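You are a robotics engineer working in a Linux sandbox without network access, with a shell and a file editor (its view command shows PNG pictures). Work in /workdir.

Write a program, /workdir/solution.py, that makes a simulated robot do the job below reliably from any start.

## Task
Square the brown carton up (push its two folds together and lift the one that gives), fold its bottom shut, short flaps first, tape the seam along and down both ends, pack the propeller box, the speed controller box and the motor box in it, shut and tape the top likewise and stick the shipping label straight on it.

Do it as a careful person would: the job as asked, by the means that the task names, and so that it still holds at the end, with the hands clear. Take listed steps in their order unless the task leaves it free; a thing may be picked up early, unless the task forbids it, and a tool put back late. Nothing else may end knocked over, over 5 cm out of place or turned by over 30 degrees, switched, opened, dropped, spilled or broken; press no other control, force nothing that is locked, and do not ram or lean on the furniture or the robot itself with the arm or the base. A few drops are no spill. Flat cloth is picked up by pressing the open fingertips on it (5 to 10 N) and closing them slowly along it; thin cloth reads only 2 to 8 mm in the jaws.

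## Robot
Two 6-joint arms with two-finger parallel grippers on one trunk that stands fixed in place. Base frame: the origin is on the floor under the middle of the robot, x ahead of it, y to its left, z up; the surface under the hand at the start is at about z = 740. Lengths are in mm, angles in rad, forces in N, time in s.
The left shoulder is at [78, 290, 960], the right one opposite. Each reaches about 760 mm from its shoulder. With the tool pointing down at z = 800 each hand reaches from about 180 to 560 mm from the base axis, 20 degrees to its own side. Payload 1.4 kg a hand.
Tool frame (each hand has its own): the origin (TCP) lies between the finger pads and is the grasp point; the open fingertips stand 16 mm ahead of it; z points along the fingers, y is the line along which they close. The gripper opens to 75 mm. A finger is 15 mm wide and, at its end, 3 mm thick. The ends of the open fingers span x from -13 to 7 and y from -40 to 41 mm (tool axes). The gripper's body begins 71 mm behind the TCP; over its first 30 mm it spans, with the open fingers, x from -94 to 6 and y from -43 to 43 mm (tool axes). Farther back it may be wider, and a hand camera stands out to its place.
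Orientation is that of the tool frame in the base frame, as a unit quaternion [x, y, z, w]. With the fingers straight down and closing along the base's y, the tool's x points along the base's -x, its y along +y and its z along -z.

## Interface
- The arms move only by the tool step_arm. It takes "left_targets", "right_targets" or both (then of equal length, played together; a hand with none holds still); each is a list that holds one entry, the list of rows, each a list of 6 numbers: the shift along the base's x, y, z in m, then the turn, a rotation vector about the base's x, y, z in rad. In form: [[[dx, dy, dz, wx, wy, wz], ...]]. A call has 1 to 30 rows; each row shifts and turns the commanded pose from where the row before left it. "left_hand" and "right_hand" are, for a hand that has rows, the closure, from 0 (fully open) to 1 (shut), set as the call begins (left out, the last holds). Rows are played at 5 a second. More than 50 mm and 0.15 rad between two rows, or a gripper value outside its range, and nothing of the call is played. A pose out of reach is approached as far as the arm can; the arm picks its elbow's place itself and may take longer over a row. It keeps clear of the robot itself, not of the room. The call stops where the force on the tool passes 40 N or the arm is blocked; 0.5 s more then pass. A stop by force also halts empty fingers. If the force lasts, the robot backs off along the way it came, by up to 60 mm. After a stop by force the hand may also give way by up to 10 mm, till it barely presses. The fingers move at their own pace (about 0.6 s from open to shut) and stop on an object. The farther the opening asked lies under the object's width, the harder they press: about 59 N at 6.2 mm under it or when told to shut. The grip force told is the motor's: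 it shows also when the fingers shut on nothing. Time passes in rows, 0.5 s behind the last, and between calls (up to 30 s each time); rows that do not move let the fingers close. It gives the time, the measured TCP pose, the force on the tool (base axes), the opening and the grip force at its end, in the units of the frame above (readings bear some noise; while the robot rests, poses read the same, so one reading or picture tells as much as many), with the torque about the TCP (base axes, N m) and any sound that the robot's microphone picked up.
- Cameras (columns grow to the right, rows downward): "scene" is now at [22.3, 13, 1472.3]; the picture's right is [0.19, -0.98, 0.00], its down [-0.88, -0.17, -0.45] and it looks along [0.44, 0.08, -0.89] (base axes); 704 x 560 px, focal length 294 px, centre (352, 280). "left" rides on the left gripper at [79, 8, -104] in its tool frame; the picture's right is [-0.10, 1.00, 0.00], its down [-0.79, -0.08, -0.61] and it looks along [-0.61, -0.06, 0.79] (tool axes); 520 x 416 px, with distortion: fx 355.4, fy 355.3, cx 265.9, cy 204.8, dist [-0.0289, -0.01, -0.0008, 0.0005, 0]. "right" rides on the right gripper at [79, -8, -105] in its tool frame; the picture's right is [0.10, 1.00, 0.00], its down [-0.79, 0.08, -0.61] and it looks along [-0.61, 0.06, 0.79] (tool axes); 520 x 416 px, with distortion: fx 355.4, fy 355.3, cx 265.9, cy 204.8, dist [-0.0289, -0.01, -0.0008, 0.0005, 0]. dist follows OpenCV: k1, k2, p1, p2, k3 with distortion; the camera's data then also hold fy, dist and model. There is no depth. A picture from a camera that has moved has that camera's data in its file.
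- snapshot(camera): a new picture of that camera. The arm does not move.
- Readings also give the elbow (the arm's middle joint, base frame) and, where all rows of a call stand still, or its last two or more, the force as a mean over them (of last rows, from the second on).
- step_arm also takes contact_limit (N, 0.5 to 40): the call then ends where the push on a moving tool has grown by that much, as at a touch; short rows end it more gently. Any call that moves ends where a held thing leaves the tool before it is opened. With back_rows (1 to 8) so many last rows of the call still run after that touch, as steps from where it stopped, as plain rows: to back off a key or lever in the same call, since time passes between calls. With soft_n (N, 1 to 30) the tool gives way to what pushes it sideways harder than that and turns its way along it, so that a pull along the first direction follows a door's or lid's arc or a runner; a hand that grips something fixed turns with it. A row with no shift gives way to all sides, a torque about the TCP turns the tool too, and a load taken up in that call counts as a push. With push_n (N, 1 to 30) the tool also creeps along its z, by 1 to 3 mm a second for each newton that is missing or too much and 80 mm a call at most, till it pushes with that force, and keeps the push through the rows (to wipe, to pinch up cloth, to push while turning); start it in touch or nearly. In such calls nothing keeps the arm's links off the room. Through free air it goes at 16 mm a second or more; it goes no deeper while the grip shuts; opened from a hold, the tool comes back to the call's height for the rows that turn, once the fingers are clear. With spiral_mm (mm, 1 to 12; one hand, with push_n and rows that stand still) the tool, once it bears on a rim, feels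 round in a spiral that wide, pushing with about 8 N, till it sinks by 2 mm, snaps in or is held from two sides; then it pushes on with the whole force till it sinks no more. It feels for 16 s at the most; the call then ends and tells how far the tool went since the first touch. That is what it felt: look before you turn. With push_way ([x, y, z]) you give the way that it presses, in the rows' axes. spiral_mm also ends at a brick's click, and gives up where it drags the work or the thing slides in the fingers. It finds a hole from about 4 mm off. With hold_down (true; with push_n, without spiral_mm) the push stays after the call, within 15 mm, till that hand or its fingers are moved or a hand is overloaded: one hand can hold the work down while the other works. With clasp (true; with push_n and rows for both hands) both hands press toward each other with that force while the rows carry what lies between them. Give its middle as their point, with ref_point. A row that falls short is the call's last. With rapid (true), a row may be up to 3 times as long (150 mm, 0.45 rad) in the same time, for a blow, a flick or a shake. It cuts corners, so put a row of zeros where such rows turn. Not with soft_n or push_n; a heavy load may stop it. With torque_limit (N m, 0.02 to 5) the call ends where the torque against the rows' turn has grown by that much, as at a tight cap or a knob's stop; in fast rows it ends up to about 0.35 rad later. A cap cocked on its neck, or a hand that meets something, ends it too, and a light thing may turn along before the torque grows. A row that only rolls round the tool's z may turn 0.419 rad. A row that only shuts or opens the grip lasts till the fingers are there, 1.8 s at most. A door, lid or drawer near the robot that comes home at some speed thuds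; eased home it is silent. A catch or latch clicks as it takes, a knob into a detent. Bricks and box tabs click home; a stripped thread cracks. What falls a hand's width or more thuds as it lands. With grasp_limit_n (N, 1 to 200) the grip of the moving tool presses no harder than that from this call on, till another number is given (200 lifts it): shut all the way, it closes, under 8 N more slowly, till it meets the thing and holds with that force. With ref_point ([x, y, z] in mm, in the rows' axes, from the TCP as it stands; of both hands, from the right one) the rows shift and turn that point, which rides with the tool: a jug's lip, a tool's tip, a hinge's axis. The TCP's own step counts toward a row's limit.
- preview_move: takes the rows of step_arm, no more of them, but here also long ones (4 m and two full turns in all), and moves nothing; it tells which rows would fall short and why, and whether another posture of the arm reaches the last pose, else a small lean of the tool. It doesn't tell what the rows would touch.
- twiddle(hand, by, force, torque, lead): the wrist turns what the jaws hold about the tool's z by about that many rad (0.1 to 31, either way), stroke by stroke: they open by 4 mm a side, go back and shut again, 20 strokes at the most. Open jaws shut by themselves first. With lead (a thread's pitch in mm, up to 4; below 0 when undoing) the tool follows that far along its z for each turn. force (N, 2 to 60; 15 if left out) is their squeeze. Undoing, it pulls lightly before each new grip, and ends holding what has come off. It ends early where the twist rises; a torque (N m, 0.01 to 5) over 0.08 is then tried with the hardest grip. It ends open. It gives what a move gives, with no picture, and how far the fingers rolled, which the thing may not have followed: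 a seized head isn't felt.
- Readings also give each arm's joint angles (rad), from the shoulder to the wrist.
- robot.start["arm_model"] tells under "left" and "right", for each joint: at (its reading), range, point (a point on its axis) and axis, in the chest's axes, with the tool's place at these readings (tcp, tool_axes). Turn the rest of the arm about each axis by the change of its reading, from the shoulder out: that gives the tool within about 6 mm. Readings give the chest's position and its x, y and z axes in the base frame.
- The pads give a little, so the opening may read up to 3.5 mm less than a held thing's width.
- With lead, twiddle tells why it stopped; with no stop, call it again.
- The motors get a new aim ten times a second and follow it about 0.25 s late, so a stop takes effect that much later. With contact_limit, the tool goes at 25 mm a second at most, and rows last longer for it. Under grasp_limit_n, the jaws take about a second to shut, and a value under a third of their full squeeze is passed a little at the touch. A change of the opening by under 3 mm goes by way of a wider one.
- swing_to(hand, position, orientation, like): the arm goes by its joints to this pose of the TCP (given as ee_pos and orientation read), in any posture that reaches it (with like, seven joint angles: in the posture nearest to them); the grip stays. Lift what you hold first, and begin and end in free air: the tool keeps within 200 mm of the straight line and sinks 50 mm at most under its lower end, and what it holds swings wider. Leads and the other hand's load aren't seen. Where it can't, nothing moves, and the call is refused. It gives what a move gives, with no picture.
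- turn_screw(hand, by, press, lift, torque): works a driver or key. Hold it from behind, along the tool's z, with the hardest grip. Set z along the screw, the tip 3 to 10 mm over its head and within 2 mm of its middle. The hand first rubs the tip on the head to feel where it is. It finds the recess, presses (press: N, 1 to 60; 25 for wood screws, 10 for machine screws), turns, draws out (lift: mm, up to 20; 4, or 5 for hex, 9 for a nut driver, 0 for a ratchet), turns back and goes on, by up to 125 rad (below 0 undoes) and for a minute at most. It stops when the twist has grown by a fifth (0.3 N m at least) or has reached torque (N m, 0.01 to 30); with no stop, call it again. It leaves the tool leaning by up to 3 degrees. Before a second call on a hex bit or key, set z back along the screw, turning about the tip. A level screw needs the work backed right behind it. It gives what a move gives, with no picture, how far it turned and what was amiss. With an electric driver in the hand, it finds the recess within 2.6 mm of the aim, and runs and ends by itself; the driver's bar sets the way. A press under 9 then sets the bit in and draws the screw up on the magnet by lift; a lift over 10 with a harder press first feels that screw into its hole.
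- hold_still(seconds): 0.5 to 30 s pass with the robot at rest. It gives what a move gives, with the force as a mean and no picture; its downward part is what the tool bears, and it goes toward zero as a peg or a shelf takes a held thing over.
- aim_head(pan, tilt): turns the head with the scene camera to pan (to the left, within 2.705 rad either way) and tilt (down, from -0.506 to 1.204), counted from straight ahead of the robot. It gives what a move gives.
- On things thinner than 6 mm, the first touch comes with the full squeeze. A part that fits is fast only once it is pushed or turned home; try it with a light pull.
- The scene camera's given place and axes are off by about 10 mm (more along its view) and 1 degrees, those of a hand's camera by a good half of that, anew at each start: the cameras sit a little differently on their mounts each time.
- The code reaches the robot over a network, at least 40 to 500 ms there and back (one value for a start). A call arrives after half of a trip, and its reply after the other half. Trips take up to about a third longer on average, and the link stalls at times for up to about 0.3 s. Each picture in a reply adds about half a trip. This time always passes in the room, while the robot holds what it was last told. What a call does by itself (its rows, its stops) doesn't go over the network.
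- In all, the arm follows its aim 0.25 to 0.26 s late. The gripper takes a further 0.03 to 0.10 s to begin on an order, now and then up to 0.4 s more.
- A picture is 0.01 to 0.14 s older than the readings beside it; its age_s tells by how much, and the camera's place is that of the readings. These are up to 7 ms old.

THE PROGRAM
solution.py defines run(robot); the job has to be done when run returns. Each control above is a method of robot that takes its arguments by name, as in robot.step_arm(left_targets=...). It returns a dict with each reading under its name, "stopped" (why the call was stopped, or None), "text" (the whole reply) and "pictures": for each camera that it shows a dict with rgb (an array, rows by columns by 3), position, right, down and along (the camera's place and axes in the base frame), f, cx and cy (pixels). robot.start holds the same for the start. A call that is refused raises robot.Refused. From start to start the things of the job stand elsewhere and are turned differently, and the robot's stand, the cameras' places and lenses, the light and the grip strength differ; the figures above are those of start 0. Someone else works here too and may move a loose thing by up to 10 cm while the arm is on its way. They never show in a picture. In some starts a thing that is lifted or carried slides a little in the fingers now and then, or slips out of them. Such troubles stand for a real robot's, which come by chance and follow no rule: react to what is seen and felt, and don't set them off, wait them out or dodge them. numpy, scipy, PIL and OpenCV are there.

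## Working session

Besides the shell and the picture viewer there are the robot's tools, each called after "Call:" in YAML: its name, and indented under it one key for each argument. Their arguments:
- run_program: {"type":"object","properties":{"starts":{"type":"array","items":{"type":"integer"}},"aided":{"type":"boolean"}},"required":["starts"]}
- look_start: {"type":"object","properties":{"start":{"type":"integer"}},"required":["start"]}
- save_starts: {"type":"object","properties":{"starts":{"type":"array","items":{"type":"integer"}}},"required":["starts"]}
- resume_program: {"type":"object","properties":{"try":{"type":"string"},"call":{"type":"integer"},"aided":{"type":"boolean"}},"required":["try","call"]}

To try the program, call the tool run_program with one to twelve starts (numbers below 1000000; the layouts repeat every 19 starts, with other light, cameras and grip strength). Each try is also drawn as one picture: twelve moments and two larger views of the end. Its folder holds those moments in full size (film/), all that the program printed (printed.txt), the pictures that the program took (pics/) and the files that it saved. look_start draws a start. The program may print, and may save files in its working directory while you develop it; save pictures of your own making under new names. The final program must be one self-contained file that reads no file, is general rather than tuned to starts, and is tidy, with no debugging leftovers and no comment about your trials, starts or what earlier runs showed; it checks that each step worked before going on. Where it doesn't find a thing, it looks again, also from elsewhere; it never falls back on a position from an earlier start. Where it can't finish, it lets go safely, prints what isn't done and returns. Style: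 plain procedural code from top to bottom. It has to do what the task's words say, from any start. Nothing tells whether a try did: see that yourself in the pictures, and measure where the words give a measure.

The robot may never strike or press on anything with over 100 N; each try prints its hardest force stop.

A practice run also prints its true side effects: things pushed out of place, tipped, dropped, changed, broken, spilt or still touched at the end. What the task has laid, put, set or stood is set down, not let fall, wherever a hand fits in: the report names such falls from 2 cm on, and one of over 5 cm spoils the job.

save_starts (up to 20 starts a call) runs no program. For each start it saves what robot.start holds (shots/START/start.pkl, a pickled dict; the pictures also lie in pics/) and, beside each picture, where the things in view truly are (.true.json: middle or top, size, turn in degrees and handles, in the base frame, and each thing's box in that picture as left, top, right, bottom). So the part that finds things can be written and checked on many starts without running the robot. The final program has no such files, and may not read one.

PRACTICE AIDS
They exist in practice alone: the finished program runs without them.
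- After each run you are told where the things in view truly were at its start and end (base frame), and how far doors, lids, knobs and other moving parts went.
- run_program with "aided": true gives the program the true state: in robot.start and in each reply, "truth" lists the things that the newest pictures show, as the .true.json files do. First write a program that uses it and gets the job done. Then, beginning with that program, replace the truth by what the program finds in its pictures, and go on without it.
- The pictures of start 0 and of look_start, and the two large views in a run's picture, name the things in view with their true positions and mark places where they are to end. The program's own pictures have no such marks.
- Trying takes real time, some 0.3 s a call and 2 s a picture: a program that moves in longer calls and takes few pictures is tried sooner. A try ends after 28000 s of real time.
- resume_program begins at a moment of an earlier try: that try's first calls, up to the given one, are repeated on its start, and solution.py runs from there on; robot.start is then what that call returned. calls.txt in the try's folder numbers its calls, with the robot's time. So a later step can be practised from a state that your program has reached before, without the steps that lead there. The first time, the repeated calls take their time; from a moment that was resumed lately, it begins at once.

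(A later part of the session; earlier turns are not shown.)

```bash
cd /workdir && wc -l src/*.py dev/*.py | tail -80
```

```text
   127 src/a_geometry.py
   106 src/b_things.py
   175 src/c_arms.py
   233 src/d_motion.py
   273 src/e_vision.py
   114 src/f_finding.py
    93 src/g_looking.py
    81 src/h_planning.py
   157 src/i_handling.py
   345 src/j_carton.py
   291 src/k_taping.py
    55 src/z_run.py
    23 dev/cal1.py
    48 dev/cal2.py
     7 dev/cal3.py
    18 dev/crop.py
     1 dev/devcal.py
    59 dev/dry.py
    21 dev/dry2.py
    55 dev/dry3.py
    34 dev/e1.py
    14 dev/e10.py
    32 dev/e11.py
     9 dev/e12.py
    15 dev/e13.py
    14 dev/e14.py
     5 dev/e15.py
    11 dev/e16.py
    14 dev/e17.py
     5 dev/e18.py
    13 dev/e19.py
    24 dev/e2.py
    18 dev/e20.py
    29 dev/e21.py
     4 dev/e22.py
    25 dev/e23.py
    38 dev/e24.py
    10 dev/e25.py
    20 dev/e3.py
    21 dev/e4.py
    37 dev/e5.py
    21 dev/e6.py
     7 dev/e7.py
    16 dev/e8.py
    12 dev/e9.py
    57 dev/edge.py
    20 dev/emap.py
    37 dev/kin.py
    17 dev/layouts.py
    28 dev/lib0.py
    90 dev/lib1.py
   299 dev/lib2.py
    24 dev/maps.py
    15 dev/mont.py
    37 dev/off.py
    74 dev/overlay.py
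    58 dev/shape.py
    12 dev/sph.py
     5 dev/sub.py
    27 dev/top.py
    32 dev/viz.py
    26 dev/x1.py
    60 dev/x2.py
     8 dev/zoom.py
  3656 total
```

```bash
cd /workdir && cat src/a_geometry.py src/b_things.py src/c_arms.py
```

```text
"""Sets up, packs, tapes and labels the brown carton with two arms.

The carton is squared lying on its side, stood on its head to have its bottom shut and taped,
turned upright, packed, shut, taped and labelled. Lengths are in mm, forces in N, joint angles
in rad and all other angles in degrees.
"""
from collections import namedtuple
from types import SimpleNamespace

import cv2
import numpy as np
from numpy.linalg import norm
from scipy.optimize import least_squares
from scipy.spatial.transform import Rotation

DEG = np.pi / 180
ZERO = np.zeros(3)
AHEAD, LEFT, UP = np.eye(3)
TABLE = 740.0

# What is known as the job goes on: the robot, its last readings, and where the things are.
world = SimpleNamespace()


class Trouble(Exception):
    """A step did not go as it should."""


# ------------------------------------------------------------------ geometry

def spin(axis, angle):
    """Rotation matrices about a base axis, for angles in rad of any shape."""
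    i, j = (axis + 1) % 3, (axis + 2) % 3
    R = np.zeros(np.shape(angle) + (3, 3))
    R[..., axis, axis] = 1
    R[..., i, i] = R[..., j, j] = np.cos(angle)
    R[..., j, i] = np.sin(angle)
    R[..., i, j] = -R[..., j, i]
    return R


def Rx(angle):
    return spin(0, angle * DEG)


def Ry(angle):
    return spin(1, angle * DEG)


def Rz(angle):
    return spin(2, angle * DEG)


def sin(angle):
    return np.sin(angle * DEG)


def cos(angle):
    return np.cos(angle * DEG)


def wrap(angle, period=360):
    return (angle + period / 2) % period - period / 2


def rotvec(R):
    return Rotation.from_matrix(R).as_rotvec()


def rotmat(w):
    return Rotation.from_rotvec(w).as_matrix()


def apply(R, v):
    return (R @ np.asarray(v, float)[..., None])[..., 0]


def inverse(R):
    return np.swapaxes(R, -1, -2)


def unit(v):
    return v / norm(v, axis=-1, keepdims=True)


def grid(*axes):
    return np.stack(np.meshgrid(*axes, indexing='ij'), -1).reshape(-1, len(axes)).astype(float)


CUBE = grid((0, 1), (0, 1), (0, 1))


def slab(corner, a, b, c):
    """The eight corners of a box, from one corner and its three edges."""
    return np.asarray(corner, float) + CUBE @ np.array([a, b, c], float)


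def block(xs, ys, zs):
    return grid(xs, ys, zs)


def disc(centre, radius, zs):
    angles = np.arange(0, 360, 15)
    return np.array([(centre[0] + radius * cos(a), centre[1] + radius * sin(a), z)
                     for z in zs for a in angles])


def at_place(points, place):
    """Points moved from a thing's own frame to its place (x, y, yaw) on the table."""
    place = np.asarray(place, float)
    return apply(Rz(place[..., 2]), points) + place * [1, 1, 0]


def gaps(spheres, solids):
    """The least distance of each sphere (..., 4) from the boxes (n, 8, 3)."""
    edges = solids[:, [4, 2, 1]] - solids[:, :1]
    axes = unit(edges)
    local = (spheres[..., :3] @ axes.reshape(-1, 3).T).reshape(spheres.shape[:-1] + (-1, 3))
    d = np.abs(local - apply(axes, solids.mean(1))) - norm(edges, axis=2) / 2
    return (norm(np.maximum(d, 0), axis=-1) + np.minimum(d.max(-1), 0)).min(-1) - spheres[..., 3]


def sphere_gap(a, b):
    """The least distance between two sets of spheres."""
    d = norm(a[..., :, None, :3] - b[..., None, :, :3], axis=-1)
    return (d - a[..., :, None, 3] - b[..., None, :, 3]).min((-1, -2))


# ------------------------------------------------------------------ the things

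LENGTH, WIDTH, CARD, FLAP = 210.0, 140.0, 3.6, 70.7
HINGE = (48.0, 44.0, 48.0, 44.0)   # half the height of the front, right, back and left wall
FLAT, INVERTED, LYING, UPRIGHT = range(4)   # quarter turns away from the robot

# wall: the angle between a long and a short wall. flaps: bottom four, then top four; 90 is shut.
Carton = namedtuple('Carton', 'place turns wall flaps')

BOXES = {'propeller box': (140.0, 44.0, 28.0),
         'speed controller box': (78.0, 50.0, 26.0),
         'motor box': (56.0, 56.0, 42.0)}
BOX_COLOURS = dict(zip(BOXES, ('orange', 'green', 'blue')))
BOX_MASS = 0.08

# The tape gun in its own frame, as it lies on its side with the handle behind.
GUN_HEIGHT = TABLE + 29
GUN_ROLLER = np.array([143.0, -50.0, 0.0])
GUN_GRIP = np.array([-38.0, -16.5, 0.0])
GUN_HANDLE, GUN_MASS, GUN_MIDDLE = 23.0, 0.45, np.array([20.0, 0.0, 0.0])
GUN_SOLIDS = np.array([block((-152, -16), (-28, -5), (-29, 16)),
                       block((-16, 94), (-46, 64), (-29, 25)),
                       block((94, 155), (-62, -10), (-29, 25))])
GUN_SPHERES = np.array([(39 + 30 * cos(a), 9 + 30 * sin(a), 0, 30) for a in range(0, 360, 60)]
                       + [(143, -50, z, 14) for z in (-14, 14)]
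                       + [(110, -30, z, 18) for z in (-10, 10)]
                       + [(x, -16.5, 0, 17) for x in range(-140, -20, 25)], float)

# The feeder in its own frame, with the label standing out toward the robot.
FEEDER = block((-53, 57), (-59, 59), (TABLE, TABLE + 75))
LABEL_END = np.array([-83.0, 0.0, TABLE + 75])
LABEL = block((-83, 17), (-30, 30), (TABLE + 75, TABLE + 75.2))

# The leaflet leans back from the middle of its lower edge.
LEAFLET_SLOPE = np.array([0.589, 0.0, 0.808])
LEAFLET = slab((0, -210, TABLE), 328 * LEAFLET_SLOPE, 420 * LEFT, (8.1, 0, -5.9))
DRAWINGS = [slab(TABLE * UP + (up - 27) * LEAFLET_SLOPE + (left - width / 2) * LEFT,
                 54 * LEAFLET_SLOPE, width * LEFT, ZERO)
            for left, up, width in ((-102, 44, 100), (100, 47, 80), (150, 133, 62), (49, 135, 78),
                                    (-53, 127, 64), (150, 215, 54), (47, 222, 54), (-55, 226, 48),
                                    (-157, 227, 60))]

# The robot's own base plate and camera post, and the side wall of the room.
FIXTURES = np.array([block((-70, 156), (-403, 403), (875, 893)),
                     block((-60, 20), (-40, 40), (890, 1500)),
                     block((-300, 900), (520, 540), (0, 1600))])
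TABLE_TOP = block((150, 1000), (-950, 550), (TABLE - 40, TABLE))[None]


def carton_slabs(carton):
    """The carton's four walls and eight flaps as it rests on the table."""
    side = WIDTH * np.array([0, -cos(carton.wall), sin(carton.wall)])
    corners = np.cumsum([LENGTH / 2 * LEFT - side / 2, -LENGTH * LEFT, side, LENGTH * LEFT, -side], 0)
    slabs = np.zeros((12, 8, 3))
    for k in range(4):
        start, run = corners[k], corners[k + 1] - corners[k]
        along = unit(run)
        out = np.array([0, -along[2], along[1]])
        slabs[k] = slab(start - HINGE[k] * AHEAD, run, 2 * HINGE[k] * AHEAD, CARD * out)
        for index, end in ((k, -AHEAD), (k + 4, AHEAD)):
            angle = carton.flaps[index]
            face = out * cos(angle) + end * sin(angle)
            slabs[4 + index] = slab(start + CARD * along + HINGE[k] * end + CARD / 2 * (out - face),
                                    run - 2 * CARD * along, FLAP * (end * cos(angle) - out * sin(angle)),
                                    CARD * face)
    slabs = slabs @ Ry(90 * carton.turns).T
    slabs[..., 2] += TABLE - slabs[..., 2].min()
    return at_place(slabs, carton.place)


def with_flaps(carton, indices, angle):
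    flaps = np.array(carton.flaps, float)
    flaps[list(indices)] = angle
    return carton._replace(flaps=flaps)


def box_solid(name, place):
    length, width, height = BOXES[name]
    return at_place(block((-length / 2, length / 2), (-width / 2, width / 2),
                          (TABLE, TABLE + height)), place)


def solids_of(name, place):
    if name in BOXES:
        return box_solid(name, place)[None]
    if name == 'tape gun':
        return at_place(GUN_SOLIDS + GUN_HEIGHT * UP, place)
    if name == 'label feeder':
        return at_place(np.array([FEEDER, LABEL]), place)
    return at_place(LEAFLET[None], place)


def obstacles(*without):
    """Everything that stands on the table, and the fixtures, as boxes."""
    solids = [FIXTURES] + [solids_of(name, place) for name, place in world.places.items()
                           if name not in without]
    if world.carton and 'carton' not in without:
        solids += [carton_slabs(carton) for carton in [world.carton] + world.maybe]
    return np.concatenate(solids)


def loose_things():
    """The things on the table that may be put aside."""
    return [name for name in (*BOXES, 'tape gun') if name in world.places]


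# ------------------------------------------------------------------ the arms

HANDS = ('left', 'right')
OTHER = {'left': 'right', 'right': 'left'}
SIDE = {'left': -1, 'right': 1}
SHOULDER = {hand: np.array([60.0, -300.0 * SIDE[hand], 960.0]) for hand in HANDS}
UPPER_ARM, FOREARM, ELBOW_BEND, WRIST = 264.0, 252.2, 0.2402, 74.0
TOOL = np.array([44.0, 0.0, 166.3])
LOWEST = np.array([-2.583, -1.535, 0.035, -1.535, 0.035, -2.059])
HIGHEST = np.array([3.019, 2.059, 3.054, 1.535, 3.106, 2.059])
STIFFNESS = np.array([80.0, 80.0, 80.0, 10.0, 10.0, 10.0])   # N m per rad
BACKLASH = np.array([.12, .05, .03, .04, .05, .04]) * DEG
FRICTION = {'left': np.array([.2, 1.3, .85, .75, .7, .6]) * DEG + BACKLASH,   # the lag that it causes
            'right': np.array([.25, .9, .85, .65, .75, .55]) * DEG + BACKLASH}
DOWN = np.diag([-1.0, 1.0, -1.0])
TIP = np.array([-0.5, 0.0, 16.0])
HEEL = np.array([-8.0, 0.0, 16.0])   # the corner of the fingertips that does not slip

# The spread of each arm's errors: joint zeros, give under load, camera mount, shoulder mount.
ARM_ERRORS = np.r_[np.array([1, 1, 1, 2, 1.5, 2]) * DEG, 0, .002, .002, .012, .02, 0,
                   5, 4, 7, [.5 * DEG] * 3, [4] * 3, [DEG] * 3]

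# What a hand holds, in the tool's frame.
Cargo = namedtuple('Cargo', 'name width mass middle spheres')
NOTHING = Cargo(None, 0.0, 0.0, ZERO, np.zeros((0, 4)))

# A point of the tool is to be at p with the tool turned to R, pushing with force.
Goal = namedtuple('Goal', 'p R point jaws force cargo', defaults=(ZERO, 0.0, ZERO, NOTHING))


def tool(yaw, pitch=0, lean=0, roll=0):
    """Fingers down, then pitched to point toward yaw and leant to point to the left of it."""
    return Rz(yaw) @ Ry(-pitch) @ Rx(lean) @ Rz(roll) @ DOWN


def shifted(goal, by=ZERO, **changes):
    return goal._replace(p=goal.p + by, **changes)


def backed(goal, distance, up=0, **changes):
    return shifted(goal, up * UP - distance * goal.R[:, 2], force=ZERO, **changes)


def placed(goal, place):
    """A goal moved from a thing's own frame to its place, or to many places."""
    R = Rz(place[..., 2])
    return goal._replace(p=at_place(goal.p, place), R=R @ goal.R, force=apply(R, goal.force))


def tip_depth(R, direction):
    """How far the corners of the shut fingertips stand out from their middle in a direction."""
    return np.abs(direction @ R) @ [7.5, 3, 0]


def chain(hand, q):
    """The tool's pose, and a point on each joint's axis with that axis, for joints (..., 6)."""
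    s = SIDE[hand]
    base = spin(2, s * q[..., 0])
    link = [(base @ spin(1, a))[..., 2] for a in (q[..., 1], q[..., 1] + q[..., 2] - ELBOW_BEND)]
    wrist = base @ spin(1, q[..., 1:4].sum(-1))
    R = wrist @ spin(0, s * (q[..., 4] - np.pi / 2)) @ spin(2, s * q[..., 5])
    none = 0 * link[0]
    points = np.cumsum(np.stack([none + SHOULDER[hand], 20 * base[..., 0], UPPER_ARM * link[0],
                                 FOREARM * link[1], WRIST * wrist[..., 2], none], -2), -2)
    axes = np.stack([none + s * UP] + [base[..., 1]] * 3 + [s * wrist[..., 0], s * R[..., 2]], -2)
    return points[..., 5, :] + R @ TOOL, R, points, axes


def joint_margin(q):
    return np.minimum(q - LOWEST, HIGHEST - q).min(-1)


def inverse_chain(hand, p, R):
    """The joints for a pose of the tool, and how far they are from their limits."""
    s = SIDE[hand]
    w = p - R @ TOOL - SHOULDER[hand]
    azimuth = np.arctan2(w[..., 1], w[..., 0])
    M = spin(2, -azimuth) @ R
    pitch = (np.arctan2(M[..., 0, 2], M[..., 2, 2]) + 0.6) % (2 * np.pi) - 0.6
    out = np.hypot(w[..., 0], w[..., 1]) - 20 - WRIST * np.sin(pitch)
    up = w[..., 2] - WRIST * np.cos(pitch)
    span = np.hypot(out, up)
    elbow = np.arccos(np.clip((span ** 2 - UPPER_ARM ** 2 - FOREARM ** 2)
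                              / (2 * UPPER_ARM * FOREARM), -1, 1))
    lift = np.arctan2(out, up) - np.arctan2(FOREARM * np.sin(elbow),
                                            UPPER_ARM + FOREARM * np.cos(elbow))
    q = np.stack([s * azimuth, lift, elbow + ELBOW_BEND, pitch - lift - elbow - ELBOW_BEND,
                  np.pi / 2 - s * np.arcsin(np.clip(M[..., 1, 2], -1, 1)),
                  s * np.arctan2(M[..., 1, 0], M[..., 1, 1])], -1)
    return q, np.minimum(joint_margin(q), (UPPER_ARM + FOREARM - span) / 150)


def torques(links, where, force):
    """The joint torques (N m) of a force that acts at a place."""
    points, axes = links[2:]
    moments = np.cross(where[..., None, :] - points, np.asarray(force)[..., None, :])
    return (moments * axes).sum(-1) / 1000


def outer_torques(links, goal):
    """The joint torques that carry a goal's cargo and push with its force."""
    p, R = links[:2]
    return (torques(links, p + R @ goal.cargo.middle, 9.81 * goal.cargo.mass * UP)
            + torques(links, p + R @ goal.point, goal.force))


def weight_torques(links):
    """The joint torques that carry the arm itself."""
    p, R, points, axes = links
    middles = [points[..., i:i + 2, :].mean(-2) for i in (1, 2, 3, 4)]
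    middles.append(points[..., 5, :] + 70 * R[..., 2])
    return sum(torques(links, middle, 9.81 * mass * UP) * (np.arange(6) < i + 2)
               for i, (middle, mass) in enumerate(zip(middles, (1.24, .85, .46, .35, .75))))


def true_pose(hand, q, load, errors):
    """Where the tool truly is when the joints read q and bear the torques load."""
    p, R = chain(hand, q + errors[:6] - errors[6:12] * load)[:2]
    tilt = rotmat(errors[21:24])
    return apply(tilt, p - SHOULDER[hand]) + SHOULDER[hand] + errors[18:21], tilt @ R


def joint_load(hand, q, goal):
    links = chain(hand, q)
    return weight_torques(links) + outer_torques(links, goal)


def tool_pose(hand, q, goal):
    return true_pose(hand, q, joint_load(hand, q, goal), world.arms[hand].errors)


def solve(hand, goal):
    """The joint readings at which the tool truly meets a goal, and their margin."""
    p = aim_p = goal.p - apply(goal.R, goal.point)
    aim_R = goal.R
    for _ in range(2):
        q = inverse_chain(hand, aim_p, aim_R)[0]
        got_p, got_R = tool_pose(hand, q, goal)
        aim_p, aim_R = aim_p + p - got_p, goal.R @ inverse(got_R) @ aim_R
    return inverse_chain(hand, aim_p, aim_R)


def hand_spheres(hand, jaws):
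    """The gripper with its camera as spheres in the tool's frame, the fingertips first."""
    finger = [(-.5, 2, 10, 7), (-5, 4, -8, 11), (-10, 7, -28, 17), (-18, 12, -50, 22),
              (-65, 12, -64, 20)]
    camera = -8 * SIDE[hand]
    return np.array([(x, s * (y + jaws / 2), z, r) for x, y, z, r in finger for s in (1, -1)]
                    + [(x, y, -82, 26) for x in (-18, -70) for y in (-21, 21)]
                    + [(-44, 0, z, 32) for z in (-110, -140, -170)]
                    + [(x, camera, -126, 8) for x in (0, 20, 40, 60)] + [(86, camera, -113, 19)])


def arm_spheres(hand, q, jaws, cargo=NOTHING):
    """The whole arm as spheres (..., n, 4): gripper, cargo, wrist, forearm and upper arm."""
    p, R, points, axes = chain(hand, q + world.arms[hand].errors[:6])
    points, axes = np.moveaxis(points, -2, 0), np.moveaxis(axes, -2, 0)
    carried = np.vstack([hand_spheres(hand, jaws), cargo.spheres])
    along = (points[3] - points[2]) / FOREARM
    knee = points[2] + 60 * (along * np.sin(ELBOW_BEND) + np.cross(along, axes[2]) * np.cos(ELBOW_BEND))
    rods = [(points[4], points[4] - 65 * SIDE[hand] * axes[4], 3, 36),
            (points[3] - 15 * axes[3], points[3] + 15 * axes[3], 2, 38), (points[3], knee, 7, 40),
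            (points[2] - 25 * axes[2], points[2] + 25 * axes[2], 2, 42), (points[2], points[1], 6, 42)]
    centres = np.concatenate([p[..., None, :] + carried[:, :3] @ inverse(R)]
                             + [np.linspace(a, b, n, axis=-2) for a, b, n, r in rods], -2)
    radii = np.concatenate([carried[:, 3]] + [[r] * n for a, b, n, r in rods])
    return np.concatenate([centres, np.broadcast_to(radii[:, None], centres.shape[:-1] + (1,))], -1)


def clearance(spheres, solids):
    """How far an arm is from the boxes and from its own upper arm."""
    return np.minimum(gaps(spheres[..., :-3, :], solids).min(-1),
                      sphere_gap(spheres[..., :-20, :], spheres[..., -6:, :]) - 10)
```

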